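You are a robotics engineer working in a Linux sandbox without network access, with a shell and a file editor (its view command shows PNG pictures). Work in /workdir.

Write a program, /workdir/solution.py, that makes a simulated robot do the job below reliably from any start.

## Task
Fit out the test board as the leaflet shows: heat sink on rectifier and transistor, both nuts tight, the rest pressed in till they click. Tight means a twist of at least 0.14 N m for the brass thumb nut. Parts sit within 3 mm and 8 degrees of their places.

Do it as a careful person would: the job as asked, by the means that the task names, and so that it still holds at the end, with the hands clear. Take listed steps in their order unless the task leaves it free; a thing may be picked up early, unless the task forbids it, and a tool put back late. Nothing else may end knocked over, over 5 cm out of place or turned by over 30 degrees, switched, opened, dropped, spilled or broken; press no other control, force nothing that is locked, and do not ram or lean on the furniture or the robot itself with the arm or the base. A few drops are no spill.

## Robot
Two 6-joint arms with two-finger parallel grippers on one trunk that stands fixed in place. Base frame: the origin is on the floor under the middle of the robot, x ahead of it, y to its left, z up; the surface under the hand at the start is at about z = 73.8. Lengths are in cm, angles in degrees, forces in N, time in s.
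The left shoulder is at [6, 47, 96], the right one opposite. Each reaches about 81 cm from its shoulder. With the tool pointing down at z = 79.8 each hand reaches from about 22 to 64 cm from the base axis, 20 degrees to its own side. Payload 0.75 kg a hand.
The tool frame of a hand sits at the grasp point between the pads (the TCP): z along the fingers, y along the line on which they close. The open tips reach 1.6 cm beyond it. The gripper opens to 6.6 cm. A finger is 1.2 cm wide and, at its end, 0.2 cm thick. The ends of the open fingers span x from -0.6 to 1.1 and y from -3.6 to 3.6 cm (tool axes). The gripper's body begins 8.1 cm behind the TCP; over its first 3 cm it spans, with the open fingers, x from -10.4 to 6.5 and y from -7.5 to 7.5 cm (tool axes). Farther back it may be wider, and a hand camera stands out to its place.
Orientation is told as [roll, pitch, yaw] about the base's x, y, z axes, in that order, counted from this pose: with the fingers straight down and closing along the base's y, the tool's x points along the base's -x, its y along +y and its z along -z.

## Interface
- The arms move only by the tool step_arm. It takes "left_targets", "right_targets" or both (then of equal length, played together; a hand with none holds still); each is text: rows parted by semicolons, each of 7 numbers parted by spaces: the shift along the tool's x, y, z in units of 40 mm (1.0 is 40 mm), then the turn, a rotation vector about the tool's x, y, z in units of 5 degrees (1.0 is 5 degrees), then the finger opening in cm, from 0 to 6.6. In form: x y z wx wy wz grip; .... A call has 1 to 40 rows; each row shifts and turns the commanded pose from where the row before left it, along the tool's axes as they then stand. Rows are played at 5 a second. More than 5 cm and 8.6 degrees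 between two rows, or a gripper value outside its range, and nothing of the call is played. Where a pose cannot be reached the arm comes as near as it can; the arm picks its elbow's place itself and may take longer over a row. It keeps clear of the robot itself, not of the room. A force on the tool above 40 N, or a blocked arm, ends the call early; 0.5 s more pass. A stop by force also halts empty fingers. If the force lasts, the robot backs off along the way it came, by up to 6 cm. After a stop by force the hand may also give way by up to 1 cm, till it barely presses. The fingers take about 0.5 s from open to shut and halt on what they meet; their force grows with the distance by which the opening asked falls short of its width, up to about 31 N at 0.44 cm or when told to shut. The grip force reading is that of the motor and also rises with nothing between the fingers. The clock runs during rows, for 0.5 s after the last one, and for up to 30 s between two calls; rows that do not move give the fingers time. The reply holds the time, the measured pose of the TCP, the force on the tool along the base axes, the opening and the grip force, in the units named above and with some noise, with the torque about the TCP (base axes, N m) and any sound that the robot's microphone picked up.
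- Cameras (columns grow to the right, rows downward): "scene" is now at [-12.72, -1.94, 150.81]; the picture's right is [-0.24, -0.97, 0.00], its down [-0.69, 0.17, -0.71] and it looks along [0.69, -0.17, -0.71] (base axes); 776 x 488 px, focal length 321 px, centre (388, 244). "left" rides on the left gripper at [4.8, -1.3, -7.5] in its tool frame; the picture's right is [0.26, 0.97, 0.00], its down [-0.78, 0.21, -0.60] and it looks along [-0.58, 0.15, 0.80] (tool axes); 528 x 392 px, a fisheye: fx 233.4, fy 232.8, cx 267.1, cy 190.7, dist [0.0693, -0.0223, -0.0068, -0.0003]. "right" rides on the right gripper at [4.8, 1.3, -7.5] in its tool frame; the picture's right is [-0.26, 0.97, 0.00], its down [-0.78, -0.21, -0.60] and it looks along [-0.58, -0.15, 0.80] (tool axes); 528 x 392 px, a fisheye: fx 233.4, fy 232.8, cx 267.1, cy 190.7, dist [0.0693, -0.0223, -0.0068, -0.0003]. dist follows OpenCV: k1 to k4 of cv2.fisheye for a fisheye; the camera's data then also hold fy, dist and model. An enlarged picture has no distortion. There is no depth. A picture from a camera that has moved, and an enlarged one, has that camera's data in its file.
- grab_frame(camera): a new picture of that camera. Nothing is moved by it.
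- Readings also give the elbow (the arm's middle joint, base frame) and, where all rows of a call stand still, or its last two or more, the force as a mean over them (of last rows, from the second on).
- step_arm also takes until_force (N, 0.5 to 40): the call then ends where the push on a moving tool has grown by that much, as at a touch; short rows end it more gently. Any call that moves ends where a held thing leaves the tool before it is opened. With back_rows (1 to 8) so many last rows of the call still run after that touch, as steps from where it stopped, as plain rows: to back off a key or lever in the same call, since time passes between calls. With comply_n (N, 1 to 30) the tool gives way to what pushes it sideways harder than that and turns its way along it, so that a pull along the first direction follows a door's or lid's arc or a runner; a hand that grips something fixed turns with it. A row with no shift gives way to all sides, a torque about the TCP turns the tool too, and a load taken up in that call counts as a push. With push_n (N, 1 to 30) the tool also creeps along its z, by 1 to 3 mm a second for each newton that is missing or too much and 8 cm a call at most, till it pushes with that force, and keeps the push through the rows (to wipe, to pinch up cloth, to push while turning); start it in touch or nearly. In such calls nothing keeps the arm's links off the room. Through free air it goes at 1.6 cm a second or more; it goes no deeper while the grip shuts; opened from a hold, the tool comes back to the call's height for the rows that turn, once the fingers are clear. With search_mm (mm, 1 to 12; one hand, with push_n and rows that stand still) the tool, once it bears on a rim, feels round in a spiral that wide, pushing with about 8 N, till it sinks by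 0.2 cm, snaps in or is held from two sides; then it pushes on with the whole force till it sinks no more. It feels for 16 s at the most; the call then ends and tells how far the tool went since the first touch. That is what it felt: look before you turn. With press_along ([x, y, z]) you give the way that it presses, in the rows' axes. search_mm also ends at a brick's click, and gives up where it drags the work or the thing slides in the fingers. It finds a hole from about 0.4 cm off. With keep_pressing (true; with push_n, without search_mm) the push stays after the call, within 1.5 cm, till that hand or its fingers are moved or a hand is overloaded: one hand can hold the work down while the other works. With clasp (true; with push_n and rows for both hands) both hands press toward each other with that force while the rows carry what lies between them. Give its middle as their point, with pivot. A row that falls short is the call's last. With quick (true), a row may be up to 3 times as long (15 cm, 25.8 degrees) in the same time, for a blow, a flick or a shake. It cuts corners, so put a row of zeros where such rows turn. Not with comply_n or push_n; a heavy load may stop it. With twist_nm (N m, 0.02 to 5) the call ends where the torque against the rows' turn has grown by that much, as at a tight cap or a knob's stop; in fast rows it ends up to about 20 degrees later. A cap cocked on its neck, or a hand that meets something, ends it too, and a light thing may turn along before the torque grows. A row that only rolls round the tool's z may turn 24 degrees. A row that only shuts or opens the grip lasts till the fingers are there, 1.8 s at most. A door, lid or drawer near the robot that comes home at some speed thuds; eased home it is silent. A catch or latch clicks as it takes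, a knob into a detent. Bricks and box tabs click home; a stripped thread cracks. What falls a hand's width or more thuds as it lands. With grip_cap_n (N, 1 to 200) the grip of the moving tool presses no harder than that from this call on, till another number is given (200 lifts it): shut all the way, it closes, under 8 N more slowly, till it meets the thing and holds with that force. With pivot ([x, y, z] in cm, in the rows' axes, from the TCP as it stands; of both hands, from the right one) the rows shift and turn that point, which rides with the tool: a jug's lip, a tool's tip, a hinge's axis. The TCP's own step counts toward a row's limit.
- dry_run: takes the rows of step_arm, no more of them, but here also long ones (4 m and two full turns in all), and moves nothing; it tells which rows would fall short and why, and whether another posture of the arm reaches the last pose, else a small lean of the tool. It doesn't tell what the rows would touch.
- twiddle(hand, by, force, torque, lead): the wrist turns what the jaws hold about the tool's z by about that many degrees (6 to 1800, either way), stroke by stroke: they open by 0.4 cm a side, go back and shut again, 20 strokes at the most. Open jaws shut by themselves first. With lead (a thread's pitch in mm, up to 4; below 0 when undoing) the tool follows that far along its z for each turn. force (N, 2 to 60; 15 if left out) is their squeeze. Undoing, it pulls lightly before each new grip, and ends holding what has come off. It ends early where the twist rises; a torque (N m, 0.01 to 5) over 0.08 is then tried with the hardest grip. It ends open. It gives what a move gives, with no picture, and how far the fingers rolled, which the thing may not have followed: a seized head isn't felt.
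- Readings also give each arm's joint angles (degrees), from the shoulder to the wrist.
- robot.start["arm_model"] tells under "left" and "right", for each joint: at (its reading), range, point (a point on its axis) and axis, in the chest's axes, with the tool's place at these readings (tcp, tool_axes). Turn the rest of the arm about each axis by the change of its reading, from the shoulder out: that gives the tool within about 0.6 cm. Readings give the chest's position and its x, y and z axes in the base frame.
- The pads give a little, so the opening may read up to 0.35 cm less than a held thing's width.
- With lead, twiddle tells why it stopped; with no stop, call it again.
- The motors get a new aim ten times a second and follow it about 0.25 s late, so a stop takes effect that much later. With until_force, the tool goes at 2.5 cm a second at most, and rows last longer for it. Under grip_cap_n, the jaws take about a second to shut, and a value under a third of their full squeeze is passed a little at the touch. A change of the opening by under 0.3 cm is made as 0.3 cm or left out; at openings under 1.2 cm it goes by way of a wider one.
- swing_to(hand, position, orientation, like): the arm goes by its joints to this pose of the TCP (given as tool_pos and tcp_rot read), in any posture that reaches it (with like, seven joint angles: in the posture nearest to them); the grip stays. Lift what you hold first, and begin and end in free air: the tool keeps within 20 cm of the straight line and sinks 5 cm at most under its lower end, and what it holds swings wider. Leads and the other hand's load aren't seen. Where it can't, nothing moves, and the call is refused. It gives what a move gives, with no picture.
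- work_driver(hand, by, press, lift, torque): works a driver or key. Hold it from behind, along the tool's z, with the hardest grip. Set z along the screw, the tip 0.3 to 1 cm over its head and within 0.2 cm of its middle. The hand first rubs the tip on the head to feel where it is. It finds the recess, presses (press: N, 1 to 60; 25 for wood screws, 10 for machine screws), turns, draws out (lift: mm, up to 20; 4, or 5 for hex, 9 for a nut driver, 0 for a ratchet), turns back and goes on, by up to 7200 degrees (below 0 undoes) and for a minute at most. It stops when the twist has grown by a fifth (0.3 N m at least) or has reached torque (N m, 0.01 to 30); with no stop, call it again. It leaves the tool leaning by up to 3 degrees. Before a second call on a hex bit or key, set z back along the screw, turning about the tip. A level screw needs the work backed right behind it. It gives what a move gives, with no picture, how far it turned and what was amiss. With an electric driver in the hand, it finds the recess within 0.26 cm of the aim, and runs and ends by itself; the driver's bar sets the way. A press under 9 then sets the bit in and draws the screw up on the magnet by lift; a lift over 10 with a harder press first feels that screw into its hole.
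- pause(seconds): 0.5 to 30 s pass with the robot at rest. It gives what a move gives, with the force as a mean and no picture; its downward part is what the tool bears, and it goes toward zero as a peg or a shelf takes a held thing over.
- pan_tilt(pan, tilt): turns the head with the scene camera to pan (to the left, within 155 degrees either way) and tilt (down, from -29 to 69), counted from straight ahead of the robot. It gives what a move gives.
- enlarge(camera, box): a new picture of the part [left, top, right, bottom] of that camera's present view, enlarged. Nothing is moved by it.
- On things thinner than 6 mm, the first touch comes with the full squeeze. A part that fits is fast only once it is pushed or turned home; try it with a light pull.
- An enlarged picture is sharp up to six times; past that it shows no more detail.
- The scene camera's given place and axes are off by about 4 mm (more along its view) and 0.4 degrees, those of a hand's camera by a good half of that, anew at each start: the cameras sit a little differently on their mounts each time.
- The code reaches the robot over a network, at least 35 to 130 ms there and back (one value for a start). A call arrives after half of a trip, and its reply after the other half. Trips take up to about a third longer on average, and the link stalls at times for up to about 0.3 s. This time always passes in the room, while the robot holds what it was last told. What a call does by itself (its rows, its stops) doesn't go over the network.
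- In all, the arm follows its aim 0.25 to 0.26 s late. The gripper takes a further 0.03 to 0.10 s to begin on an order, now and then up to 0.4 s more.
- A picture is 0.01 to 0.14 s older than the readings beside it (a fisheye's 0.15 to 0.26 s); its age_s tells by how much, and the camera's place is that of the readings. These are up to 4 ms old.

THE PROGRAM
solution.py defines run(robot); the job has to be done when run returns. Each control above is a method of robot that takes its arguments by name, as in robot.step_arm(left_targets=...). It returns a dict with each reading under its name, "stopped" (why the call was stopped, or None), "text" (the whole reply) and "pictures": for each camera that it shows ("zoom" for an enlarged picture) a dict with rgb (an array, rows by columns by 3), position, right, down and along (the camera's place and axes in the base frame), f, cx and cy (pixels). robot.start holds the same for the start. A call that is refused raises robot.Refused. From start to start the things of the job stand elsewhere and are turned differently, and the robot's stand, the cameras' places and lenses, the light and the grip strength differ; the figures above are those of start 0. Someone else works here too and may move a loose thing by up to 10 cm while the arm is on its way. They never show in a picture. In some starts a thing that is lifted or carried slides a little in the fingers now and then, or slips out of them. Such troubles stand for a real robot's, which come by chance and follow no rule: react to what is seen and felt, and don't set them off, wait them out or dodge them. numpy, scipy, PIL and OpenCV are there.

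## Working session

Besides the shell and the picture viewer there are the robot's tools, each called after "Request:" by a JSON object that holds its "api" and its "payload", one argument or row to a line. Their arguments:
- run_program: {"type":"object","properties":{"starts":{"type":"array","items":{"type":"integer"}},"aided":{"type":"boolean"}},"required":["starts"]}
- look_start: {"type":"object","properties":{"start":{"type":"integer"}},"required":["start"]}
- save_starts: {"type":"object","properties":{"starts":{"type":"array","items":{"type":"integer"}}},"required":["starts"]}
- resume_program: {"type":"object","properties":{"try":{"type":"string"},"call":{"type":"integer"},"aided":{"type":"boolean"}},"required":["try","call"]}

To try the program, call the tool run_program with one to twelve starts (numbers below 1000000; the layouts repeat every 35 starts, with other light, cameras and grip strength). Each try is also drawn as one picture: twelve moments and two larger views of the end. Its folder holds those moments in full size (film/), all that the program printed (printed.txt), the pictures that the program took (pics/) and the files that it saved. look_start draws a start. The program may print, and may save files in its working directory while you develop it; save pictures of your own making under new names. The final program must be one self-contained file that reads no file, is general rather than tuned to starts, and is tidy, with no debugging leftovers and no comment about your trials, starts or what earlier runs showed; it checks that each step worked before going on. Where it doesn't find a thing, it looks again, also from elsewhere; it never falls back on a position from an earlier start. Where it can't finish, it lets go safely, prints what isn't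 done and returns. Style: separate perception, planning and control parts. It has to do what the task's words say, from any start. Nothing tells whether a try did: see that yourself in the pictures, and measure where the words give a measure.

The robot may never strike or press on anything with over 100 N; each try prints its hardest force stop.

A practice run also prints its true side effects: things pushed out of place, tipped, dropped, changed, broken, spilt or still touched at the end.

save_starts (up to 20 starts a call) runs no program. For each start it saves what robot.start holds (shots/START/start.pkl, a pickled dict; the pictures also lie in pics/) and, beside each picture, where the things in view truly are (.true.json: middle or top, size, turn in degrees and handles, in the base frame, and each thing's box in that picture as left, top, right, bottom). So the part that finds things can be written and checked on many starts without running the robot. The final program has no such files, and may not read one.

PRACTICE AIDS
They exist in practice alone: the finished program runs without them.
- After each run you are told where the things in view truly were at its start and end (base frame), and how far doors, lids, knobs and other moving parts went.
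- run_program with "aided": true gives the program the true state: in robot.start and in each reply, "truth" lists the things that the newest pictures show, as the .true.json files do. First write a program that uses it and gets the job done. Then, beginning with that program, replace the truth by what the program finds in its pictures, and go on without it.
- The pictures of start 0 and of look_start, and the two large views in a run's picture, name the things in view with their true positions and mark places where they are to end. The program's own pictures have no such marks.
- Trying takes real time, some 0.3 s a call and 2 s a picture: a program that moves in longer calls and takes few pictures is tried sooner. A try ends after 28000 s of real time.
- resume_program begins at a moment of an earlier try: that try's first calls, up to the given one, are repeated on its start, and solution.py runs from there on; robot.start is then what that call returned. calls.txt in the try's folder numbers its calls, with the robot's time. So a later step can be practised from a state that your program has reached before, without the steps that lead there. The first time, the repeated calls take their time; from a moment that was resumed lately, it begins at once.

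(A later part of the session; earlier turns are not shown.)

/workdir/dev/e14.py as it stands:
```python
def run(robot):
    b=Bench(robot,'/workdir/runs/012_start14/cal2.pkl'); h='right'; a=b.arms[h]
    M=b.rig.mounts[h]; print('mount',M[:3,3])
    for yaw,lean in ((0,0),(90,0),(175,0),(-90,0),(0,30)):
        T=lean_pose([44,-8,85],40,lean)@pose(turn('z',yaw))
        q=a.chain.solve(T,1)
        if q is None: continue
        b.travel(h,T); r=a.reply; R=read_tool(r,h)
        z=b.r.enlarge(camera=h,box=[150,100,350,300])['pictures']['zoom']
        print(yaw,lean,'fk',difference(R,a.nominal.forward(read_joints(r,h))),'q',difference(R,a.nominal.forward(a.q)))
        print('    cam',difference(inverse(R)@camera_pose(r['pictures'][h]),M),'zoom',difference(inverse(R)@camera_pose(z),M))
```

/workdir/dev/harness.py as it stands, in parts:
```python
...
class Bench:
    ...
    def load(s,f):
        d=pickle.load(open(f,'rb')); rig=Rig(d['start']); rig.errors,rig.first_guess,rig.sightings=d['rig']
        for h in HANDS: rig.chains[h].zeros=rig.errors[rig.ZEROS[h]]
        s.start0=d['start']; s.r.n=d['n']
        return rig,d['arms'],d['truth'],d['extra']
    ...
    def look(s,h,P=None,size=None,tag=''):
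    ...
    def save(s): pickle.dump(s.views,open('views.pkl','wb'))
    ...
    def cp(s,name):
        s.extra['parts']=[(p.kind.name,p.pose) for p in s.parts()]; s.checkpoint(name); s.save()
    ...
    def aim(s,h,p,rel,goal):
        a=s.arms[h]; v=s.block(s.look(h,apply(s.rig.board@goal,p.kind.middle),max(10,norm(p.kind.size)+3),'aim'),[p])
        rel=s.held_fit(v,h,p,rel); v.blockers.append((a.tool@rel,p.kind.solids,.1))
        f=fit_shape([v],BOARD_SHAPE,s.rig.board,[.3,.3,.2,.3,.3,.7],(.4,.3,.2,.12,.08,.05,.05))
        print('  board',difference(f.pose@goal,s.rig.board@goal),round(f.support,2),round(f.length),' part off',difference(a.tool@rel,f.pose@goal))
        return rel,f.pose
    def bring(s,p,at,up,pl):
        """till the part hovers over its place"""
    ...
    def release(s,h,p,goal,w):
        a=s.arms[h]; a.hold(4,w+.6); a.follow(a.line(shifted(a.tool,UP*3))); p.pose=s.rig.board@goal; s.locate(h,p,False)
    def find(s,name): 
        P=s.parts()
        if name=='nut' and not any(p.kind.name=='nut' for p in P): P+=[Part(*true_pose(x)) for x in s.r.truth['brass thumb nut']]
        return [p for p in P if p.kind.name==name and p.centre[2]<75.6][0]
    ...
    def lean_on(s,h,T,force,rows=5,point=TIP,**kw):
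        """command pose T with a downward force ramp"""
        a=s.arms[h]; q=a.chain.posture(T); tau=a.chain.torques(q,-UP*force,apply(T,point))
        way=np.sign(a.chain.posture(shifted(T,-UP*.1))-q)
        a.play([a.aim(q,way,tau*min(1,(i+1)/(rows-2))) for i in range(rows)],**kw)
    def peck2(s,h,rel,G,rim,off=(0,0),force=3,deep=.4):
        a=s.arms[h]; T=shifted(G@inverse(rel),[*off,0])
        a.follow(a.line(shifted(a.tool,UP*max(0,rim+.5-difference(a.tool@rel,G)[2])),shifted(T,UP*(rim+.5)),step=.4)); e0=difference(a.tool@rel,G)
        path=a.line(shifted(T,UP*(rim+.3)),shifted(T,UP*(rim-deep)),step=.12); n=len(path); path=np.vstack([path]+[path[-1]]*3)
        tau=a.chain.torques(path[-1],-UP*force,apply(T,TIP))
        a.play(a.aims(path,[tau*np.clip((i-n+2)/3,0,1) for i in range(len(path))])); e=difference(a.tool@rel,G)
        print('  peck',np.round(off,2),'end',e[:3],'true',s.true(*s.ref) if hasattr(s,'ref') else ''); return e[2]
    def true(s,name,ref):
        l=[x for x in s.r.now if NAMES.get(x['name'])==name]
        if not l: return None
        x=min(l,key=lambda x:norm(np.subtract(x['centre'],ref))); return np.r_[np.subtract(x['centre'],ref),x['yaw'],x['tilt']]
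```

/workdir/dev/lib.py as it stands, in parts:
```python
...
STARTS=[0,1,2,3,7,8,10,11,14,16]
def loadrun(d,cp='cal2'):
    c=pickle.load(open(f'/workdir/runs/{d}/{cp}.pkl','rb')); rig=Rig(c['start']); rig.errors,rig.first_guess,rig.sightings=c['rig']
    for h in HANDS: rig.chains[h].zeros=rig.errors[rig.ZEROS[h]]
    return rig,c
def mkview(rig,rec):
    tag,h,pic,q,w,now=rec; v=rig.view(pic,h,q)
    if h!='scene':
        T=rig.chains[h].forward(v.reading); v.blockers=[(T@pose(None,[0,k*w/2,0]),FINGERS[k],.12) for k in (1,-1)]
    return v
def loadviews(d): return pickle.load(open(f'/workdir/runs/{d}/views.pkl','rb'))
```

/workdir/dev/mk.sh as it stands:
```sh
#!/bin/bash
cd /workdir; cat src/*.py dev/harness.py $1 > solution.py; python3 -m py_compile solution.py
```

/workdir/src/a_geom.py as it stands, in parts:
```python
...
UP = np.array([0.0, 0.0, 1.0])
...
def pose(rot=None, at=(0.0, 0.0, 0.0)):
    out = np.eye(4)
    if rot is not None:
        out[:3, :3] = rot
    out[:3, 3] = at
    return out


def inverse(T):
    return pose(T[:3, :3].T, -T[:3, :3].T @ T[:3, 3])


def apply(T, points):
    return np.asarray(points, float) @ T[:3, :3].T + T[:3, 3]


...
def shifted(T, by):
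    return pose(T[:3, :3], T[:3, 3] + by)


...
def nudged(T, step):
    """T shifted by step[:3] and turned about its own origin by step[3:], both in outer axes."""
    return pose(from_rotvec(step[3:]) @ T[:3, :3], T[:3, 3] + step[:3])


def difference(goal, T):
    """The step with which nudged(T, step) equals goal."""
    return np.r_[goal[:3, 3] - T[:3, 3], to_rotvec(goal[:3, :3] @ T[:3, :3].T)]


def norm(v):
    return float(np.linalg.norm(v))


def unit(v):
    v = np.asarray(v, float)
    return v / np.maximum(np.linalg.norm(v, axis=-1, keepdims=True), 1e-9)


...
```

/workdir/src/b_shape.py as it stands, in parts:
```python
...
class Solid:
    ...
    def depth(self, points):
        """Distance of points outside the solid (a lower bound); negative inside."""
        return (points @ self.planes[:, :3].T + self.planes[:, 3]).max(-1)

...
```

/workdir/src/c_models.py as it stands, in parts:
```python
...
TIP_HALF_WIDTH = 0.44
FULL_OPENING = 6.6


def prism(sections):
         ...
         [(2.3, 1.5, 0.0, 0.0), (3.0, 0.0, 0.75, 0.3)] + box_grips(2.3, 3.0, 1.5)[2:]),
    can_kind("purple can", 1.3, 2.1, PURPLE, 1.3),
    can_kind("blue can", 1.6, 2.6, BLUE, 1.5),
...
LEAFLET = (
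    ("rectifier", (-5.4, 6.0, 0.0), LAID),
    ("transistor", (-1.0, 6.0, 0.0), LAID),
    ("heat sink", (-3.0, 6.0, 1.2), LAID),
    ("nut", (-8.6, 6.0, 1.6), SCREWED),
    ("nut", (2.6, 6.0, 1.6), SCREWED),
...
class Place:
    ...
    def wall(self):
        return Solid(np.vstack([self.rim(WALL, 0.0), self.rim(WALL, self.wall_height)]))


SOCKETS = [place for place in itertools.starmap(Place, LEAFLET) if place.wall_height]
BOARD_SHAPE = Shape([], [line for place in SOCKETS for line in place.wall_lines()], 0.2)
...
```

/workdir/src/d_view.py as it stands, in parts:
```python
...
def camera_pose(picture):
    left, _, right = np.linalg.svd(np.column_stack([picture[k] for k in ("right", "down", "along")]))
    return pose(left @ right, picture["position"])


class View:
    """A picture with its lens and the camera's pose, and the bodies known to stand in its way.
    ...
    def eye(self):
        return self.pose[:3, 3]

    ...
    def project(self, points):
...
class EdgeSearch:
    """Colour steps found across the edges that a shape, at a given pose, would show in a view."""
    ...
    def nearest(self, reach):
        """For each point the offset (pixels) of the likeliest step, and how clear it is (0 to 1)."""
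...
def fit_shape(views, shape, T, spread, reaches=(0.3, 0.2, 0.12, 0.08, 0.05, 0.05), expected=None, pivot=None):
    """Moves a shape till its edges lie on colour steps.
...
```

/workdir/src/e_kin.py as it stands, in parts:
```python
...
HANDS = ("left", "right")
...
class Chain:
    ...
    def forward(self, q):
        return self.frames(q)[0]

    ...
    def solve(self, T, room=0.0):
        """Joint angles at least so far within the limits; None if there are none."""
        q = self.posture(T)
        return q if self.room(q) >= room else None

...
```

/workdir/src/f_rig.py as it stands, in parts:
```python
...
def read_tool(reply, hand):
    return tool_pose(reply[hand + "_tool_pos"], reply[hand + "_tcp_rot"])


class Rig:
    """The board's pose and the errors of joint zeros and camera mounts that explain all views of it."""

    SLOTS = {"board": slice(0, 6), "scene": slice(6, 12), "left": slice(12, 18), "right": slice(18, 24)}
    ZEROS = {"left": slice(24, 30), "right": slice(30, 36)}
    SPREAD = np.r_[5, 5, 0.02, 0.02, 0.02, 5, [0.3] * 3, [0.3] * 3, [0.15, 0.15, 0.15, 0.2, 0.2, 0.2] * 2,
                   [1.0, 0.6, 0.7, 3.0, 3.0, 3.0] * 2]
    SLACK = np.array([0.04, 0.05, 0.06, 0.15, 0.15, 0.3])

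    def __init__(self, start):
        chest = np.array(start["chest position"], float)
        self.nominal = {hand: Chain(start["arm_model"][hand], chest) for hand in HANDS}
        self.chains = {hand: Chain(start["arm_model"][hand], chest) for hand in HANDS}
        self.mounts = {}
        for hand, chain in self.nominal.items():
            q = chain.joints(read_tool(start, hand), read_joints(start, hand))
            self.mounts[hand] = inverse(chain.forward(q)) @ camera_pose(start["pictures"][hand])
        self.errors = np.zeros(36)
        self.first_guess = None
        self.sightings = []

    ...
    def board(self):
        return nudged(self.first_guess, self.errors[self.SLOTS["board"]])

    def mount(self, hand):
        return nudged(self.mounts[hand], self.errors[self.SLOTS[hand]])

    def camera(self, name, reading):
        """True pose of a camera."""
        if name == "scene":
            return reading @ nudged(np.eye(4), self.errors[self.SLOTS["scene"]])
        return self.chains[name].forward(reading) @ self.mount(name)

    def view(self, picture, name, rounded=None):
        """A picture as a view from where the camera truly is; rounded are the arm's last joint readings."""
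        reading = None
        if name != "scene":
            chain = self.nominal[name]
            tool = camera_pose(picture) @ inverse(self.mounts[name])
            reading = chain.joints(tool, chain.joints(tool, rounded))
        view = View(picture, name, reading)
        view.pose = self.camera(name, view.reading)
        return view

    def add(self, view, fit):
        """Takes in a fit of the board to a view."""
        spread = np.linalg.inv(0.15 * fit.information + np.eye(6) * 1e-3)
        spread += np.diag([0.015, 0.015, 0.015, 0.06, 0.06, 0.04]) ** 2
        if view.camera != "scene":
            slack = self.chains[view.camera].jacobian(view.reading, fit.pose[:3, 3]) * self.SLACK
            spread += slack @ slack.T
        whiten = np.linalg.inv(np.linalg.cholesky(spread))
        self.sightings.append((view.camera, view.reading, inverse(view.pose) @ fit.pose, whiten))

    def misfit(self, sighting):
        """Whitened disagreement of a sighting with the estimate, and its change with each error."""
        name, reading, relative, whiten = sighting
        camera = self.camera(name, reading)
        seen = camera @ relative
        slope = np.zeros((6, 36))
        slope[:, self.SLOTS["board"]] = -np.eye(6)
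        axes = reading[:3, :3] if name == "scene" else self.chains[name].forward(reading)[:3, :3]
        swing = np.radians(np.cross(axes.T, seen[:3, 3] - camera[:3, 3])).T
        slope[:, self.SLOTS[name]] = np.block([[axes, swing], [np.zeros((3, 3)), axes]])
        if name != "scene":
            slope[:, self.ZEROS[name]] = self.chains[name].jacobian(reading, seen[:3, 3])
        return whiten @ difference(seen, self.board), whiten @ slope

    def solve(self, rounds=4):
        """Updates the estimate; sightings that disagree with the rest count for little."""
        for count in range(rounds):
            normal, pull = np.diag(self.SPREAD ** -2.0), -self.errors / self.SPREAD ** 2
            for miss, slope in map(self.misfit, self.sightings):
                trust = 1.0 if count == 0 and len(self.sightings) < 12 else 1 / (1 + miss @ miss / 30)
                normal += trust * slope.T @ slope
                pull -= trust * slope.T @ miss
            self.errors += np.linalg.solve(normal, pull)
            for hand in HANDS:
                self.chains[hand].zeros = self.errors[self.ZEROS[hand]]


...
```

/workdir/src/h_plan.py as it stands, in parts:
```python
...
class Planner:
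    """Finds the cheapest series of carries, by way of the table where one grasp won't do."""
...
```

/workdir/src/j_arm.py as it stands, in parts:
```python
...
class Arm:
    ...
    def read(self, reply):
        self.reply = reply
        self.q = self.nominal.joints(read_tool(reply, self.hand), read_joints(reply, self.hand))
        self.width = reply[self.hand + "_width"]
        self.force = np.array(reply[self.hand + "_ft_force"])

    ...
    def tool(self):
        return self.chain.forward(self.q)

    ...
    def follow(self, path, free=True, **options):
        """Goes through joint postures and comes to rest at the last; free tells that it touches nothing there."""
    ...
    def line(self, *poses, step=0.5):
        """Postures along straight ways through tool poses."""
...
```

Request:
{"api": "resume_program", "payload": {
  "try": "runs/012_start14",
  "call": 38,
  "aided": true
}}

```text
start 14: the program crashed; ended at 111 s after 2 calls; force stops 0; side effects: none; picture: runs/021_start14/film.png
truly, at the start (base frame, cm): bridge rectifier middle [28.7, -30.6, 74.4], turned 1.0 degrees; power transistor middle [39.7, 23.4, 74.4], turned -58.0 degrees; long heat sink middle [29.3, -8.2, 75.0], turned -107.0 degrees; choke coil middle [41.0, -36.5, 74.7], turned -5.0 degrees; black box capacitor middle [36.7, -14.9, 74.6], turned 19.0 degrees; black box capacitor middle [24.0, 24.5, 74.6], turned -116.0 degrees; grey box capacitor middle [34.9, -29.0, 74.9], turned 171.0 degrees; small transformer middle [30.4, -21.1, 75.1], turned 116.0 degrees; yellow box capacitor middle [36.0, 17.7, 74.4], turned 108.0 degrees; plug-in relay middle [28.2, -45.4, 74.5], turned 35.0 degrees; blue can capacitor middle [31.1, 26.3, 74.6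], turned 51.0 degrees; blue can capacitor middle [43.7, -19.3, 74.6], turned -171.0 degrees; purple can capacitor middle [32.0, 13.7, 74.4], turned 118.0 degrees; fuse carrier middle [46.6, -41.6, 74.1], turned -107.0 degrees; control card middle [35.7, -46.5, 73.9], turned -59.0 degrees; round buzzer middle [35.2, -24.6, 74.5], turned 2.0 degrees
truly, at the end (base frame, cm): bridge rectifier middle [28.7, -30.6, 74.4], turned 1.0 degrees; power transistor middle [39.7, 23.4, 74.4], turned -58.0 degrees; long heat sink middle [29.3, -8.2, 75.0], turned -107.0 degrees; choke coil middle [41.0, -36.5, 74.7], turned -5.0 degrees; black box capacitor middle [36.7, -14.9, 74.6], turned 19.0 degrees; black box capacitor middle [24.0, 24.5, 74.6], turned -116.0 degrees; grey box capacitor middle [34.9, -29.0, 74.9], turned 171.0 degrees; small transformer middle [30.4, -21.1, 75.1], turned 116.0 degrees; yellow box capacitor middle [36.0, 17.7, 74.4], turned 108.0 degrees; plug-in relay middle [28.2, -45.4, 74.5], turned 35.0 degrees; blue can capacitor middle [31.1, 26.3, 74.6], turned 51.0 degrees; blue can capacitor middle [43.7, -19.3, 74.6], turned -171.0 degrees; purple can capacitor middle [32.0, 13.7, 74.4], turned 118.0 degrees; fuse carrier middle [46.6, -41.6, 74.1], turned -107.0 degrees; control card middle [35.7, -46.5, 73.9], turned -59.0 degrees; round buzzer middle [35.2, -24.6, 74.5], turned 2.0 degrees
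mount [ 4.83  1.12 -7.58]
0 0 fk [ 0.05 -0.02 -0.04  0.03  0.   -0.06] q [ 0.    0.   -0.    0.01  0.01 -0.  ]
Traceback (most recent call last):
  File "solution.py", line 1301, in run
    print('    cam',difference(inverse(R)@camera_pose(r['pictures'][h]),M),'zoom',difference(inverse(R)@camera_pose(z),M))
                                                      ~~~~~~~~~~~~~^^^
KeyError: 'right'
```

```bash
cd /workdir && sed -i "s/difference(inverse(R)@camera_pose(r\['pictures'\]\[h\]),M)/list(r['pictures']),difference(inverse(R)@camera_pose(b.r.grab_frame(camera=h)['pictures'][h]),M)/" dev/e14.py && dev/mk.sh dev/e14.py; python3 - <<'E'
exec(open('/workdir/dev/lib.py').read())
for s in range(6):
    r=pickle.load(open(f'/workdir/shots/{s}/start.pkl','rb'))
    print([ (inverse(read_tool(r,h))@camera_pose(r['pictures'][h]))[:3,3].round(2) for h in HANDS])
E
```

```text
[array([ 4.72, -1.27, -7.62]), array([ 4.88,  1.2 , -7.54])]
[array([ 4.74, -1.22, -7.62]), array([ 4.77,  1.15, -7.53])]
[array([ 4.78, -1.19, -7.64]), array([ 4.7 ,  1.13, -7.56])]
[array([ 4.84, -1.23, -7.6 ]), array([ 4.66,  1.33, -7.53])]
[array([ 4.74, -1.27, -7.63]), array([ 4.87,  1.26, -7.53])]
[array([ 4.74, -1.3 , -7.59]), array([ 4.9 ,  1.24, -7.52])]
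```

Request:
{"api": "resume_program", "payload": {
  "try": "runs/012_start14",
  "call": 38
}}

```text
start 14: the program ran to its end; ended at 133 s after 13 calls; force stops 0; side effects: none; picture: runs/022_start14/film.png
truly, at the start (base frame, cm): bridge rectifier middle [28.7, -30.6, 74.4], turned 1.0 degrees; power transistor middle [39.7, 23.4, 74.4], turned -58.0 degrees; long heat sink middle [29.3, -8.2, 75.0], turned -107.0 degrees; choke coil middle [41.0, -36.5, 74.7], turned -5.0 degrees; black box capacitor middle [36.7, -14.9, 74.6], turned 19.0 degrees; black box capacitor middle [24.0, 24.5, 74.6], turned -116.0 degrees; grey box capacitor middle [34.9, -29.0, 74.9], turned 171.0 degrees; small transformer middle [30.4, -21.1, 75.1], turned 116.0 degrees; yellow box capacitor middle [36.0, 17.7, 74.4], turned 108.0 degrees; plug-in relay middle [28.2, -45.4, 74.5], turned 35.0 degrees; blue can capacitor middle [31.1, 26.3, 74.6], turned 51.0 degrees; blue can capacitor middle [43.7, -19.3, 74.6], turned -171.0 degrees; purple can capacitor middle [32.0, 13.7, 74.4], turned 118.0 degrees; fuse carrier middle [46.6, -41.6, 74.1], turned -107.0 degrees; control card middle [35.7, -46.5, 73.9], turned -59.0 degrees; round buzzer middle [35.2, -24.6, 74.5], turned 2.0 degrees
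truly, at the end (base frame, cm): bridge rectifier middle [28.7, -30.6, 74.4], turned 1.0 degrees; power transistor middle [39.7, 23.4, 74.4], turned -58.0 degrees; long heat sink middle [29.3, -8.2, 75.0], turned -107.0 degrees; choke coil middle [41.0, -36.5, 74.7], turned -5.0 degrees; black box capacitor middle [36.7, -14.9, 74.6], turned 19.0 degrees; black box capacitor middle [24.0, 24.5, 74.6], turned -116.0 degrees; grey box capacitor middle [34.9, -29.0, 74.9], turned 171.0 degrees; small transformer middle [30.4, -21.1, 75.1], turned 116.0 degrees; yellow box capacitor middle [36.0, 17.7, 74.4], turned 108.0 degrees; plug-in relay middle [28.2, -45.4, 74.5], turned 35.0 degrees; blue can capacitor middle [31.1, 26.3, 74.6], turned 51.0 degrees; blue can capacitor middle [43.7, -19.3, 74.6], turned -171.0 degrees; purple can capacitor middle [32.0, 13.7, 74.4], turned 118.0 degrees; fuse carrier middle [46.6, -41.6, 74.1], turned -107.0 degrees; control card middle [35.7, -46.5, 73.9], turned -59.0 degrees; round buzzer middle [35.2, -24.6, 74.5], turned 2.0 degrees
mount [ 4.83  1.12 -7.58]
0 0 fk [ 0.05 -0.01  0.04  0.05 -0.   -0.11] q [ 0.    0.    0.   -0.01  0.03 -0.02]
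    cam [] [ 0.07  0.14  0.03  0.03 -0.12 -0.05] zoom [ 0.07  0.14  0.03  0.03 -0.11 -0.04]
90 0 fk [ 0.04  0.01 -0.01 -0.04 -0.02 -0.02] q [ 0.01  0.01  0.   -0.05  0.03 -0.01]
    cam [] [-0.1   0.04  0.03 -0.24  0.05  0.01] zoom [-0.1   0.04  0.03 -0.23  0.05  0.01]
-90 0 fk [ 0.01  0.03 -0.03  0.08  0.07 -0.1 ] q [ 0.    0.01 -0.    0.01  0.04 -0.03]
    cam [] [-0.01  0.3   0.02  0.02 -0.04 -0.04] zoom [-0.01  0.3   0.02  0.02 -0.04 -0.04]
0 30 fk [-0.    0.   -0.03  0.05  0.04 -0.1 ] q [-0.    0.   -0.    0.02 -0.01 -0.03]
    cam [] [ 0.05  0.07 -0.08 -0.04  0.1   0.08] zoom [ 0.04  0.07 -0.07 -0.03  0.08  0.05]
```

```bash
cd /workdir && cat > /tmp/t.py <<'E'
exec(open('/workdir/dev/lib.py').read())
from scipy.optimize import least_squares
np.set_printoptions(precision=2)
for s in STARTS[:5]+[14]:
    rig,c=loadrun(f'012_start{s}'); V=loadviews(f'012_start{s}')
    for h in HANDS:
        D=[(r[3],camera_pose(r[2])) for r in V if r[1]==h]; ch=rig.nominal[h]; M=rig.mounts[h]
        W=np.array([1,1,1,.3,.3,.3])
        def res(x,mode):
            out=[]
            for q,C in D:
                T=ch.forward(q+x[6:]) if mode==0 else nudged(ch.forward(q),x[6:]) if mode==1 else nudged(np.eye(4),x[6:])@ch.forward(q)
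                out.append(difference(C,T@nudged(M,x[:6]))*W)
            return np.r_[np.ravel(out),x*.01]
        o=[]
        for mode in (0,1,2):
            f=least_squares(res,np.zeros(12),args=(mode,)); r=f.fun[:-12].reshape(-1,6)/W
            o.append((r.std(0),f.x))
        print(s,h,len(D),*[x[0] for x in o]); k=np.argmin([norm(x[0]*W) for x in o]); print('      best',k,nudged(M,o[k][1][:6])[:3,3],o[k][1][6:])
E
python3 /tmp/t.py
```

```text
0 left 15 [0.02 0.01 0.02 0.04 0.06 0.04] [0.01 0.02 0.02 0.03 0.03 0.03] [0.02 0.01 0.02 0.03 0.03 0.03]
      best 1 [ 4.77 -1.27 -7.5 ] [ 0.05 -0.02  0.1  -0.02 -0.03 -0.09]
0 right 18 [0.02 0.03 0.02 0.05 0.08 0.05] [0.02 0.02 0.02 0.04 0.07 0.03] [0.02 0.02 0.02 0.04 0.07 0.03]
      best 1 [ 4.78  1.25 -7.5 ] [-0.09 -0.04  0.04 -0.02 -0.03 -0.08]
1 left 13 [0.02 0.02 0.02 0.02 0.03 0.04] [0.02 0.01 0.01 0.02 0.03 0.02] [0.02 0.01 0.01 0.02 0.03 0.02]
      best 1 [ 4.77 -1.26 -7.5 ] [ 0.03  0.04  0.11 -0.05 -0.02  0.01]
1 right 19 [0.04 0.02 0.02 0.03 0.04 0.03] [0.01 0.02 0.01 0.03 0.03 0.03] [0.01 0.02 0.01 0.03 0.03 0.03]
      best 1 [ 4.77  1.27 -7.49] [ 0.01 -0.12  0.04 -0.05 -0.01  0.  ]
2 left 16 [0.02 0.02 0.02 0.08 0.05 0.03] [0.01 0.02 0.01 0.08 0.05 0.03] [0.01 0.02 0.01 0.08 0.05 0.03]
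      best 2 [ 4.77 -1.26 -7.48] [ 0.05  0.07  0.13  0.01 -0.03  0.02]
2 right 17 [0.03 0.02 0.02 0.05 0.06 0.04] [0.01 0.01 0.01 0.03 0.03 0.03] [0.01 0.01 0.02 0.03 0.04 0.03]
      best 1 [ 4.76  1.27 -7.49] [ 0.06 -0.11  0.07  0.04 -0.02  0.02]
3 left 14 [0.02 0.02 0.03 0.07 0.06 0.04] [0.01 0.02 0.02 0.05 0.05 0.05] [0.01 0.02 0.02 0.05 0.05 0.05]
      best 1 [ 4.78 -1.26 -7.51] [-0.06  0.01  0.11  0.05 -0.04 -0.03]
3 right 19 [0.03 0.03 0.02 0.05 0.07 0.03] [0.02 0.02 0.02 0.04 0.05 0.03] [0.02 0.02 0.02 0.04 0.05 0.03]
      best 2 [ 4.77  1.26 -7.5 ] [ 0.15  0.1   0.02  0.03 -0.03  0.01]
7 left 15 [0.03 0.03 0.04 0.05 0.04 0.04] [0.01 0.01 0.01 0.03 0.03 0.03] [0.01 0.02 0.01 0.03 0.03 0.03]
      best 1 [ 4.77 -1.27 -7.49] [-0.08 -0.02  0.16 -0.02 -0.02  0.01]
7 right 15 [0.04 0.03 0.02 0.05 0.06 0.05] [0.02 0.01 0.01 0.02 0.05 0.02] [0.02 0.01 0.01 0.02 0.05 0.02]
      best 2 [ 4.77  1.26 -7.5 ] [ 0.08  0.13  0.05 -0.01 -0.   -0.03]
14 left 16 [0.03 0.03 0.01 0.08 0.06 0.05] [0.02 0.02 0.01 0.04 0.04 0.03] [0.02 0.02 0.01 0.04 0.04 0.03]
      best 1 [ 4.77 -1.26 -7.51] [0.08 0.02 0.13 0.02 0.03 0.06]
14 right 18 [0.04 0.03 0.03 0.08 0.07 0.05] [0.02 0.01 0.01 0.06 0.07 0.05] [0.02 0.01 0.01 0.06 0.07 0.04]
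      best 1 [ 4.77  1.28 -7.5 ] [-0.07 -0.13  0.06  0.02  0.02  0.08]
```

```bash
cd /workdir && cat dev/recal.py && python3 - <<'E'
p='src/f_rig.py'; s=open(p).read()
a=s.index('    def view(self, picture'); b=s.index('    def add(self')
s=s[:a]+'''    def view(self, picture, name, joints=None):
        """A picture as a view from where the camera truly is; a hand's camera needs its arm's joint readings."""
        view = View(picture, name, joints)
        view.pose = self.camera(name, view.reading)
        return view

'''+s[b:]
s=s.replace('''    ZEROS = {"left": slice(24, 30), "right": slice(30, 36)}
''','''    ZEROS = {"left": slice(24, 30), "right": slice(30, 36)}
    BASES = {"left": slice(36, 39), "right": slice(39, 42)}
''')
s=s.replace("[0.15, 0.15, 0.15, 0.2, 0.2, 0.2] * 2,\n                   [1.0, 0.6, 0.7, 3.0, 3.0, 3.0] * 2]","[0.18, 0.18, 0.18, 0.2, 0.2, 0.2] * 2,\n                   [1.0, 0.6, 0.7, 3.0, 3.0, 3.0] * 2, [0.1] * 6]")
s=s.replace("np.zeros(36)","np.zeros(len(self.SPREAD))").replace("np.zeros((6, 36))","np.zeros((6, len(self.SPREAD)))")
s=s.replace('''seen[:3, 3])
        return whiten''','''seen[:3, 3])
            slope[:3, self.BASES[name]] = np.eye(3)
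        return whiten''')
s=s.replace('''            for hand in HANDS:
                self.chains[hand].zeros = self.errors[self.ZEROS[hand]]
''','''            self.correct_chains()

    def correct_chains(self):
        for hand, chain in self.chains.items():
            chain.zeros = self.errors[self.ZEROS[hand]]
            chain.shoulder = self.nominal[hand].shoulder + self.errors[self.BASES[hand]]
''')
open(p,'w').write(s)
for p in ('dev/lib.py','dev/harness.py'):
    s=open(p).read()
    s=s.replace("    for h in HANDS: rig.chains[h].zeros=rig.errors[rig.ZEROS[h]]\n","    rig.errors=np.r_[rig.errors,np.zeros(42-len(rig.errors))]; rig.correct_chains()\n")
    open(p,'w').write(s)
E
grep -n "correct_chains" dev/*.py
```

```text
# recalibrate the stored runs with the present board model
exec(open('/workdir/dev/lib.py').read())
for s in STARTS:
    d=f'012_start{s}'; rig,c=loadrun(d); old=rig.board
    rig.sightings=[]; V=[mkview(rig,rec) for rec in loadviews(d) if rec[0]=='board']
    T=old@pose(None,[-.16,-.13,0])
    for v in V:
        f=fit_shape([v],BOARD_SHAPE,T,[1,1,1,5,5,5],(.3,.3,.2,.12,.08,.05,.05))
        if f.support>.5: rig.add(v,f)
    rig.first_guess=pose(T[:3,:3],[*T[:2,3],BOARD_HEIGHT]); rig.errors[:6]=0; rig.solve(6)
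    print(s,len(rig.sightings),rig.board[:3,3].round(2),round(math.degrees(math.atan2(rig.board[1,0],rig.board[0,0]))+90,2),rig.errors[24:].round(1))
    c['rig']=(rig.errors,rig.first_guess,rig.sightings); pickle.dump(c,open(f'/workdir/runs/{d}/cal2.pkl','wb'))
dev/harness.py:39:        rig.errors=np.r_[rig.errors,np.zeros(42-len(rig.errors))]; rig.correct_chains()
dev/lib.py:26:    rig.errors=np.r_[rig.errors,np.zeros(42-len(rig.errors))]; rig.correct_chains()
dev/lib.py:31:    rig.errors=np.r_[rig.errors,np.zeros(42-len(rig.errors))]; rig.correct_chains()
```

```bash
cd /workdir && cat > dev/recal.py <<'E'
# recalibrate the stored runs with the present board model
exec(open('/workdir/dev/lib.py').read())
np.set_printoptions(precision=2)
S0=Rig.SPREAD.copy(); tot={}
for s in STARTS:
    d=f'012_start{s}'; rig,c=loadrun(d); T=rig.board
    rig.sightings=[]; V=[mkview(rig,rec) for rec in loadviews(d) if rec[0]=='board']
    for v in V:
        f=fit_shape([v],BOARD_SHAPE,T,[1,1,1,5,5,5],(.4,.3,.3,.2,.12,.08,.05,.05))
        if f.support>.5: rig.add(v,f)
    for sb in (.001,.3,.1):
        rig.SPREAD=S0.copy(); rig.SPREAD[36:]=sb; rig.solve(6)
        r=np.array([difference(rig.camera(n,q)@rel,rig.board) for n,q,rel,w in rig.sightings if n!='scene'])
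        tot.setdefault(sb,[]).append(np.r_[r.std(0),sum((m@m) for m,_ in map(rig.misfit,rig.sightings))/len(r)])
    print(s,len(rig.sightings),rig.board[:3,3],rig.errors[24:].round(1),rig.mount('left')[:3,3],rig.mount('right')[:3,3])
    c['rig']=(rig.errors,rig.first_guess,rig.sightings); pickle.dump(c,open(f'/workdir/runs/{d}/cal2.pkl','wb'))
np.set_printoptions(precision=3)
for k,v in tot.items(): print(k,np.mean(v,0))
E
python3 dev/recal.py
```

```text
0 15 [54.22  4.8  75.56] [-0.6  0.1  0.1  2.5 -3.8  0.7 -0.9  0.   0.1  1.3 -1.7 -1.2 -0.1  0.  -0.   0.  -0.   0. ] [ 4.7  -1.26 -7.55] [ 4.9   1.33 -7.65]
1 15 [52.73  0.3  75.56] [-0.9 -0.   0.2  2.1  2.  -4.4  0.2  0.5 -0.4 -0.2  1.4 -0.2  0.1  0.  -0.   0.  -0.  -0. ] [ 4.74 -1.35 -7.64] [ 4.64  1.08 -7.41]
2 15 [58.87  0.45 75.56] [-2.  -0.1 -0.2  4.9 -0.4 -5.3  0.6  0.1  0.1 -0.2 -3.9 -0.4  0.   0.1 -0.1 -0.1 -0.1 -0. ] [ 4.49 -1.35 -7.53] [ 4.85  1.21 -7.47]
3 15 [53.14 10.21 75.56] [ 1.7  0.4 -0.5 -4.4  0.2 -0.8 -0.2 -0.  -0.2  0.8  0.9  1.4 -0.  -0.1 -0.   0.   0.   0. ] [ 4.89 -1.38 -7.71] [ 4.82  1.27 -7.46]
7 14 [42.83 15.11 75.56] [ 1.6  0.4 -0.5 -3.5  1.2 -2.4  0.2 -0.  -0.2 -0.9  2.4  1.9 -0.  -0.  -0.   0.1  0.   0. ] [ 5.02 -1.27 -7.62] [ 4.68  1.36 -7.59]
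8 13 [57.72 -4.71 75.56] [-0.5  0.3 -0.2  0.8  2.6  1.3  0.2 -0.   0.2 -0.   1.1  2.5  0.   0.  -0.  -0.  -0.   0.1] [ 4.68 -1.14 -7.53] [ 5.13  1.1  -7.72]
10 15 [43.48 -5.25 75.56] [ 1.6  0.4 -0.1 -2.4 -3.3 -4.4 -0.5  0.2 -0.3 -0.5  1.4  1.1 -0.1 -0.  -0.1  0.   0.   0. ] [ 5.02 -1.27 -7.49] [ 5.    1.55 -7.78]
11 15 [48.57  9.59 75.56] [ 2.6  0.7 -0.6 -4.4 -2.9  1.6 -1.1  0.4 -0.4  0.3  2.3 -1.9 -0.1 -0.1 -0.1  0.   0.   0. ] [ 4.58 -1.46 -7.4 ] [ 4.83  1.37 -7.53]
14 16 [43.57  0.07 75.56] [-0.4  0.1 -0.2  1.7 -1.   0.9 -0.   0.5 -0.5 -0.3 -0.3  0.2 -0.   0.1 -0.   0.  -0.  -0.1] [ 4.52 -1.29 -7.47] [ 4.56  1.48 -7.62]
16 13 [48.28 15.1  75.56] [-0.5  0.1 -0.2  1.4  0.5  0.3  0.2  0.3 -0.2 -0.4 -0.2  2.8  0.   0.   0.  -0.  -0.  -0. ] [ 4.87 -1.18 -7.76] [ 4.84  1.07 -7.42]
0.001 [0.037 0.039 0.035 0.107 0.171 0.074 1.716]
0.3 [0.037 0.04  0.038 0.095 0.158 0.072 1.434]
0.1 [0.037 0.039 0.036 0.099 0.166 0.071 1.574]
```

```bash
cd /workdir && python3 - <<'E'
p='src/f_rig.py'; s=open(p).read()
a=s.index("        self.mounts = {}\n"); b=s.index("        self.errors = np.zeros")
s=s[:a]+'''        self.mounts = {hand: pose(read_tool(start, hand)[:3, :3].T @ camera_pose(start["pictures"][hand])[:3, :3],
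                                  CAMERA_PLACES[hand]) for hand in HANDS}
'''+s[b:]
s=s.replace("[0.18, 0.18, 0.18, 0.2, 0.2, 0.2]","[0.13, 0.13, 0.13, 0.2, 0.2, 0.2]")
open(p,'w').write(s)
p='src/c_models.py'; s=open(p).read()
s=s.replace("FULL_OPENING = 6.6\n",'FULL_OPENING = 6.6\nCAMERA_PLACES = {"left": (4.77, -1.27, -7.5), "right": (4.77, 1.27, -7.5)}\n')
open(p,'w').write(s)
E
python3 dev/recal.py | tail -4
cat > dev/walls.py <<'E'
exec(open('/workdir/dev/lib.py').read())
np.set_printoptions(precision=3)
rows=[]
own=np.array([np.argmin([np.abs(np.r_[p[:2]-pl.at[:2]]).max()-0 if 0 else pl.wall().depth(p[None])[0]**2 for pl in SOCKETS]) for p in BOARD_SHAPE.points])
def add(rig,v):
    f=fit_shape([v],BOARD_SHAPE,rig.board,[1,1,1,1,1,1],(.4,.3,.2,.12,.08,.05,.05))
    if f.support<.6: return
    e=EdgeSearch(v,BOARD_SHAPE,f.pose,.1); off,cl=e.nearest(.1)
    n=BOARD_SHAPE.second[e.index]; w=apply(f.pose,e.points)
    gain=((v.project(w+.01*n@f.pose[:3,:3].T)-e.pixels)*e.normals).sum(1)/.01
    facing=(unit(v.eye-w)*(n@f.pose[:3,:3].T)).sum(1)
    for i in np.flatnonzero(cl>.7): rows.append((own[e.index[i]],off[i],gain[i],e.scale[i],facing[i],*n[i,:2]))
for s in STARTS:
    rig,c=loadrun(f'012_start{s}')
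    for rec in loadviews(f'012_start{s}'):
        if rec[0]=='board' and rec[1]!='scene': add(rig,mkview(rig,rec))
rig,c=loadrun('012_start14')
for d in ('013_start14','018_start14','019_start14'):
    for rec in loadviews(d):
        if rec[0]=='aim': add(rig,mkview(rig,rec))
R=np.array(rows); print(len(R))
for lo,hi in ((0,15),(15,22),(22,30),(30,45),(45,99)):
    print(lo,hi,[ (int(m.sum()),round(np.median(R[m,1]/R[m,2]),3)) for a,b in ((-1,-.3),(-.3,0),(0,.3),(.3,1)) for m in [(R[:,3]>=lo)&(R[:,3]<hi)&(R[:,4]>=a)&(R[:,4]<b)] if m.sum()])
for k,pl in enumerate(SOCKETS):
    print('%-17s'%pl.kind.name,np.array([np.median(R[m,1]/R[m,2]) for d in ((1,0),(-1,0),(0,1),(0,-1)) for m in [(R[:,0]==k)&(R[:,5:7]@d>.8)&(R[:,4]<0)]]))
E
python3 dev/walls.py
```

```text
16 13 [48.29 15.07 75.56] [-0.5  0.1 -0.2  1.4  0.5  0.3  0.1  0.3 -0.2 -0.4 -0.2  2.8  0.   0.   0.  -0.  -0.  -0. ] [ 4.84 -1.19 -7.7 ] [ 4.85  1.07 -7.43]
0.001 [0.036 0.04  0.036 0.102 0.133 0.076 1.359]
0.3 [0.035 0.04  0.038 0.093 0.124 0.073 1.168]
0.1 [0.035 0.04  0.037 0.096 0.129 0.073 1.26 ]
80831
0 15 [(8221, np.float64(-0.426)), (1783, np.float64(0.006)), (926, np.float64(0.003)), (5210, np.float64(0.008))]
15 22 [(19939, np.float64(-0.001)), (7028, np.float64(-0.002)), (4943, np.float64(-0.001)), (19144, np.float64(0.0))]
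22 30 [(3496, np.float64(-0.01)), (2096, np.float64(-0.007)), (1567, np.float64(-0.005)), (4452, np.float64(-0.006))]
30 45 [(262, np.float64(-0.01)), (261, np.float64(-0.003)), (765, np.float64(-0.004)), (481, np.float64(-0.004))]
45 99 [(56, np.float64(-0.004)), (82, np.float64(-0.002)), (42, np.float64(-0.02)), (77, np.float64(-0.003))]
rectifier         [ 0.005 -0.432  0.002 -0.   ]
transistor        [ 0.015  0.004 -0.408 -0.026]
transformer       [ 0.005 -0.003 -0.001 -0.005]
grey capacitor    [-0.006  0.01  -0.004 -0.005]
black capacitor   [ 0.003  0.009 -0.002 -0.002]
black capacitor   [-0.011 -0.017 -0.004 -0.009]
choke             [-0.009 -0.004 -0.011 -0.009]
purple can        [-0.03  -0.039 -0.036 -0.031]
blue can          [-0.017 -0.01  -0.014 -0.005]
blue can          [-0.005 -0.011 -0.014 -0.005]
relay             [ 0.001 -0.393  0.002  0.005]
yellow capacitor  [-0.011 -0.012 -0.003 -0.002]
buzzer            [-0.015 -0.01  -0.015 -0.003]
control card      [ 0.008 -0.008 -0.002 -0.001]
fuse carrier      [-0.006 -0.007 -0.007 -0.   ]
```

```bash
cd /workdir && sed -i 's/can_kind("purple can", 1.3, 2.1/can_kind("purple can", 1.25, 2.1/' src/c_models.py && cat > dev/e12.py <<'E'
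def run(robot):
    b=Bench(robot,'/workdir/runs/012_start14/cal2.pkl'); pl=Planner(b.rig)
    try:
        name,at,fix=LEAFLET[5]; p=b.find(name); b.ref=(name,[44.5,-8.0,76.86])
        h,rel,B,goal=b.bring(p,at,1.5,pl); a=b.arms[h]; G=B@goal; b.cp('hover')
        for k in range(6):
            if b.peck2(h,rel,G,.59,(0,0),deep=.6)<.35: break
        b.cp('in'); T=a.tool
        for f in (4,8,12,16,20,25,30):
            b.lean_on(h,T,f); print(f,difference(a.tool@rel,G)[:3],a.force,b.true(*b.ref))
        rel,B=b.aim(h,p,rel,goal)
        a.follow(a.line(shifted(a.tool,UP*.05)),False)
        b.release(h,p,goal,b.tr.width); print(b.true(*b.ref))
    finally: b.save()
E
dev/mk.sh dev/e12.py
```

```text
(no output)
```

Request:
{"api": "resume_program", "payload": {
  "try": "runs/012_start14",
  "call": 38,
  "aided": true
}}

```text
start 14: the program ran to its end; ended at 149 s after 22 calls; force stops 0; side effects: none; picture: runs/023_start14/film.png
truly, at the start (base frame, cm): bridge rectifier middle [28.7, -30.6, 74.4], turned 1.0 degrees; power transistor middle [39.7, 23.4, 74.4], turned -58.0 degrees; long heat sink middle [29.3, -8.2, 75.0], turned -107.0 degrees; choke coil middle [41.0, -36.5, 74.7], turned -5.0 degrees; black box capacitor middle [36.7, -14.9, 74.6], turned 19.0 degrees; black box capacitor middle [24.0, 24.5, 74.6], turned -116.0 degrees; grey box capacitor middle [34.9, -29.0, 74.9], turned 171.0 degrees; small transformer middle [30.4, -21.1, 75.1], turned 116.0 degrees; yellow box capacitor middle [36.0, 17.7, 74.4], turned 108.0 degrees; plug-in relay middle [28.2, -45.4, 74.5], turned 35.0 degrees; blue can capacitor middle [31.1, 26.3, 74.6], turned 51.0 degrees; blue can capacitor middle [43.7, -19.3, 74.6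], turned -171.0 degrees; purple can capacitor middle [32.0, 13.7, 74.4], turned 118.0 degrees; fuse carrier middle [46.6, -41.6, 74.1], turned -107.0 degrees; control card middle [35.7, -46.5, 73.9], turned -59.0 degrees; round buzzer middle [35.2, -24.6, 74.5], turned 2.0 degrees
truly, at the end (base frame, cm): bridge rectifier middle [28.7, -30.6, 74.4], turned 1.0 degrees; power transistor middle [39.7, 23.4, 74.4], turned -58.0 degrees; long heat sink middle [29.3, -8.2, 75.0], turned -107.0 degrees; choke coil middle [41.0, -36.5, 74.7], turned -5.0 degrees; black box capacitor middle [36.7, -14.9, 74.6], turned 19.0 degrees; black box capacitor middle [24.0, 24.5, 74.6], turned -116.0 degrees; grey box capacitor middle [34.9, -29.0, 74.9], turned 171.0 degrees; small transformer middle [44.5, -8.0, 76.9], turned -90.0 degrees; yellow box capacitor middle [36.0, 17.7, 74.4], turned 108.0 degrees; plug-in relay middle [28.2, -45.4, 74.5], turned 35.0 degrees; blue can capacitor middle [31.1, 26.3, 74.6], turned 51.0 degrees; blue can capacitor middle [43.7, -19.3, 74.6], turned -171.0 degrees; purple can capacitor middle [32.0, 13.7, 74.4], turned 118.0 degrees; fuse carrier middle [46.6, -41.6, 74.1], turned -107.0 degrees; control card middle [35.7, -46.5, 73.9], turned -59.0 degrees; round buzzer middle [35.2, -24.6, 74.5], turned 2.0 degrees
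transformer right True 1.51 lean 0 0 width 2.4
  locate transformer [ 0.23 -0.16 -0.05 -0.27 -0.18 -0.34] 0.96
  arrive [ 0.   -0.03  0.  ] [-0.02 -0.14 -0.33]
  width 2.28 2.4 33.4
  in hand [ 0.   -0.02  0.04 -0.01  0.29  0.42] 0.96 18.7
  in hand [ 0.03 -0.    0.09  0.05 -0.2  -0.07] 0.9 18.9
  board [ 0.03  0.04 -0.02  0.13  0.15 -0.06] 0.98 28  part off [-0.26 -0.28  1.24 -0.29  0.35 -0.08]
checkpoint hover call 46
  peck [0 0] end [-0.03  0.06  0.03] true [  0.     0.     0.14 -90.     0.  ]
checkpoint in call 48
4 [-0.03  0.05  0.02] [-0.8 -0.1  8.3] [  0.     0.     0.14 -90.     0.  ]
8 [-0.03  0.04  0.02] [-4.8 -4.3 12.5] [  0.     0.     0.14 -90.     0.  ]
12 [-0.02  0.05  0.01] [-1.  -1.  14.6] [  0.     0.     0.14 -90.     0.  ]
  [52 step_arm]  heard: snap
16 [ 0.    0.01 -0.08] [ 3.   2.5 18.6] [  0.     0.     0.04 -90.     0.  ]
20 [ 0.02  0.01 -0.08] [ 3.3  4.3 22.6] [  0.     0.     0.04 -90.     0.  ]
25 [ 0.01  0.   -0.08] [ 2.   0.7 26.1] [  0.     0.     0.04 -90.     0.  ]
30 [ 0.01 -0.01 -0.25] [-2.3 -4.5 25.6] [  0.     0.     0.04 -90.     0.  ]
  in hand [-0.02 -0.02 -0.04  0.05  0.71  0.24] 0.88 19.0
  board [ 0.04  0.03 -0.06  0.17  0.27 -0.  ] 0.89 30  part off [-0.02  0.02 -0.16  0.02 -0.84 -0.06]
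  locate transformer [ 0.03 -0.02 -0.11 -0.96 -0.99  0.36] 0.9
[  0.     0.     0.04 -90.     0.  ]
```

```bash
cd /workdir && cat > dev/e11.py <<'E'
def run(robot):
    b=Bench(robot,'/workdir/runs/012_start14/cal2.pkl'); pl=Planner(b.rig)
    b.look('scene',b.rig.board[:3,3]+[-14,3,-1],14); b.find('nut')
    try:
        for name,at,fix in LEAFLET[:3]:
            p=b.find(name); big=name=='heat sink'; b.ref=(name,np.array([43.3+at[1],.2-at[0],75.56+at[2]+p.kind.size[2]/2]))
            h,rel,B,goal=b.bring(p,at,2.2 if big else 1.3,pl); a=b.arms[h]; G=B@goal
            for k in range(8):
                if b.peck2(h,rel,G,1.4 if big else .36,deep=1.3 if big else .4)<(.3 if big else .15): break
                if k%2: a.follow(a.line(shifted(G@inverse(rel),UP*2))); rel,B=b.aim(h,p,rel,goal); G=B@goal
            a.follow(a.line(shifted(a.tool,UP*.03)),False)
            b.release(h,p,goal,b.tr.width)
        b.cp('laid')
        p=b.find('nut'); b.bring(p,LEAFLET[3][1],2.0,pl); b.cp('nut')
    finally: b.save()
E
dev/mk.sh dev/e11.py
```

```text
(no output)
```

Request:
{"api": "resume_program", "payload": {
  "try": "runs/012_start14",
  "call": 38,
  "aided": true
}}

```text
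start 14: the program ran to its end; ended at 318 s after 86 calls; force stops 0; side effects: tb nut is still touched; picture: runs/024_start14/film.png
truly, at the start (base frame, cm): bridge rectifier middle [28.7, -30.6, 74.4], turned 1.0 degrees; power transistor middle [39.7, 23.4, 74.4], turned -58.0 degrees; long heat sink middle [29.3, -8.2, 75.0], turned -107.0 degrees; choke coil middle [41.0, -36.5, 74.7], turned -5.0 degrees; black box capacitor middle [36.7, -14.9, 74.6], turned 19.0 degrees; black box capacitor middle [24.0, 24.5, 74.6], turned -116.0 degrees; grey box capacitor middle [34.9, -29.0, 74.9], turned 171.0 degrees; small transformer middle [30.4, -21.1, 75.1], turned 116.0 degrees; yellow box capacitor middle [36.0, 17.7, 74.4], turned 108.0 degrees; plug-in relay middle [28.2, -45.4, 74.5], turned 35.0 degrees; blue can capacitor middle [31.1, 26.3, 74.6], turned 51.0 degrees; blue can capacitor middle [43.7, -19.3, 74.6], turned -171.0 degrees; purple can capacitor middle [32.0, 13.7, 74.4], turned 118.0 degrees; fuse carrier middle [46.6, -41.6, 74.1], turned -107.0 degrees; control card middle [35.7, -46.5, 73.9], turned -59.0 degrees; round buzzer middle [35.2, -24.6, 74.5], turned 2.0 degrees
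truly, at the end (base frame, cm): bridge rectifier middle [49.3, 5.6, 76.2], turned 90.0 degrees; power transistor middle [49.3, 1.2, 76.2], turned -91.0 degrees; long heat sink middle [55.0, 3.0, 75.0], turned -92.0 degrees; choke coil middle [41.0, -36.5, 74.7], turned -5.0 degrees; black box capacitor middle [36.7, -14.9, 74.6], turned 19.0 degrees; black box capacitor middle [24.0, 24.5, 74.6], turned -116.0 degrees; grey box capacitor middle [34.9, -29.0, 74.9], turned 171.0 degrees; small transformer middle [30.4, -21.1, 75.1], turned 116.0 degrees; yellow box capacitor middle [36.0, 17.7, 74.4], turned 108.0 degrees; plug-in relay middle [28.2, -45.4, 74.5], turned 35.0 degrees; blue can capacitor middle [31.1, 26.3, 74.6], turned 51.0 degrees; blue can capacitor middle [43.7, -19.3, 74.6], turned -171.0 degrees; purple can capacitor middle [32.0, 13.7, 74.4], turned 118.0 degrees; fuse carrier middle [46.6, -41.6, 74.1], turned -107.0 degrees; control card middle [35.7, -46.5, 73.9], turned -59.0 degrees; round buzzer middle [35.2, -24.6, 74.5], turned 2.0 degrees
  0.   -0.01  0.01 -0.01 -0.11] 1.0 7.6
  in hand [-0.04  0.01  0.03  0.03  0.14 -0.1 ] 0.99 7.6
  board [ 0.02 -0.09  0.   -0.06 -0.03 -0.07] 0.99 17  part off [0.01 0.3  1.28 0.04 0.09 0.06]
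  peck [0 0] end [ 0.    0.03 -0.1 ] true [  0.     0.     0.04 -91.     0.  ]
  locate transistor [ 0.18 -0.08  0.43 -0.71 -4.65 -0.4 ] 0.99
heat sink left True 1.62 lean 15 15 width 3.6
  locate heat sink [ 0.44  0.48 -0.01  0.27 -0.13  0.35] 0.69
  arrive [-0.03  0.03  0.32] [ 0.07 -0.26 -0.21]
  width 3.53 3.6 32.4
  in hand [ 0.07  0.   -0.1   0.22  0.05 -0.1 ] 0.7 114.3
  in hand [ 0.01 -0.01 -0.04 -0.12 -0.24  0.08] 0.68 114.3
  board [ 0.03 -0.1   0.02  0.14  0.04  0.01] 0.94 68  part off [-0.18  0.29  2.3   0.41  0.18 -0.32]
  peck [0 0] end [ 0.36 -0.19  0.61] true [  0.3   -1.2    0.79 -90.     9.  ]
  peck [0 0] end [ 0.2  -0.17  0.6 ] true [  0.2   -1.1    0.79 -90.     9.  ]
  in hand [ 0.1  -0.03 -0.06  0.19  2.33  1.  ] 0.58 108.6
  board [ 0.03 -0.1   0.02  0.08 -0.03  0.03] 0.81 72  part off [-0.03 -0.28  2.02 -2.57 -0.6  -0.85]
  peck [0 0] end [ 0.39 -0.39  1.64] true [  0.4   -1.2    1.39 -89.     1.  ]
  peck [0 0] end [ 0.45 -0.32  1.6 ] true [  0.4   -1.2    1.39 -89.     1.  ]
  in hand [-0.1   0.02  0.18 -0.03 -1.38 -0.8 ] 0.68 115.0
  board [ 0.05 -0.1   0.06  0.03 -0.09  0.01] 0.88 64  part off [-0.03  0.09  1.78  1.44  0.51  0.93]
  peck [0 0] end [ 0.49 -0.24  1.37] true [  0.5   -1.1    1.39 -90.     1.  ]
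  peck [0 0] end [ 0.38 -0.19  1.36] true [  0.4   -1.     1.39 -90.     1.  ]
  in hand [-0.05  0.01 -0.02 -0.09 -1.34 -0.01] 0.69 114.7
  board [ 0.04 -0.1   0.08  0.07 -0.16  0.03] 0.89 72  part off [ 0.23  0.05  1.97  1.17 -0.    0.22]
  peck [0 0] end [ 0.33 -0.1   1.34] true [  0.3   -1.     1.39 -90.     1.  ]
  peck [0 0] end [ 0.35 -0.23  1.31] true [  0.3   -1.1    1.39 -90.     1.  ]
  in hand [ 0.   -0.   -0.01  0.06 -1.25  0.06] 0.66 115.1
  board [ 0.01 -0.09  0.03  0.12 -0.1   0.03] 0.89 74  part off [ 0.11  0.08  1.75  1.24 -0.29  0.11]
  locate heat sink [-0.08 -0.04 -0.48 -1.16 -0.46 -0.49] 0.31
checkpoint laid call 116
nut left True 1.51 lean 0 0 width 2.1
  locate nut [ 0.29 -0.19  0.    0.05  0.05 -0.86] 0.89
  arrive [-0.28  0.32 -0.13] [ 0.71  0.46 -0.12]
  width 1.98 2.1 33.5
  in hand [ 0.    0.02  0.01 -0.04 -0.08  0.04] 0.81 7.2
  in hand [ 0.    0.01  0.   -0.01 -0.07 -0.03] 0.9 7.2
  board [ 0.02 -0.09 -0.06  0.01  0.01  0.06] 0.91 12  part off [ 0.06  0.42  2.26  0.21 -0.15  0.28]
checkpoint nut call 124
```

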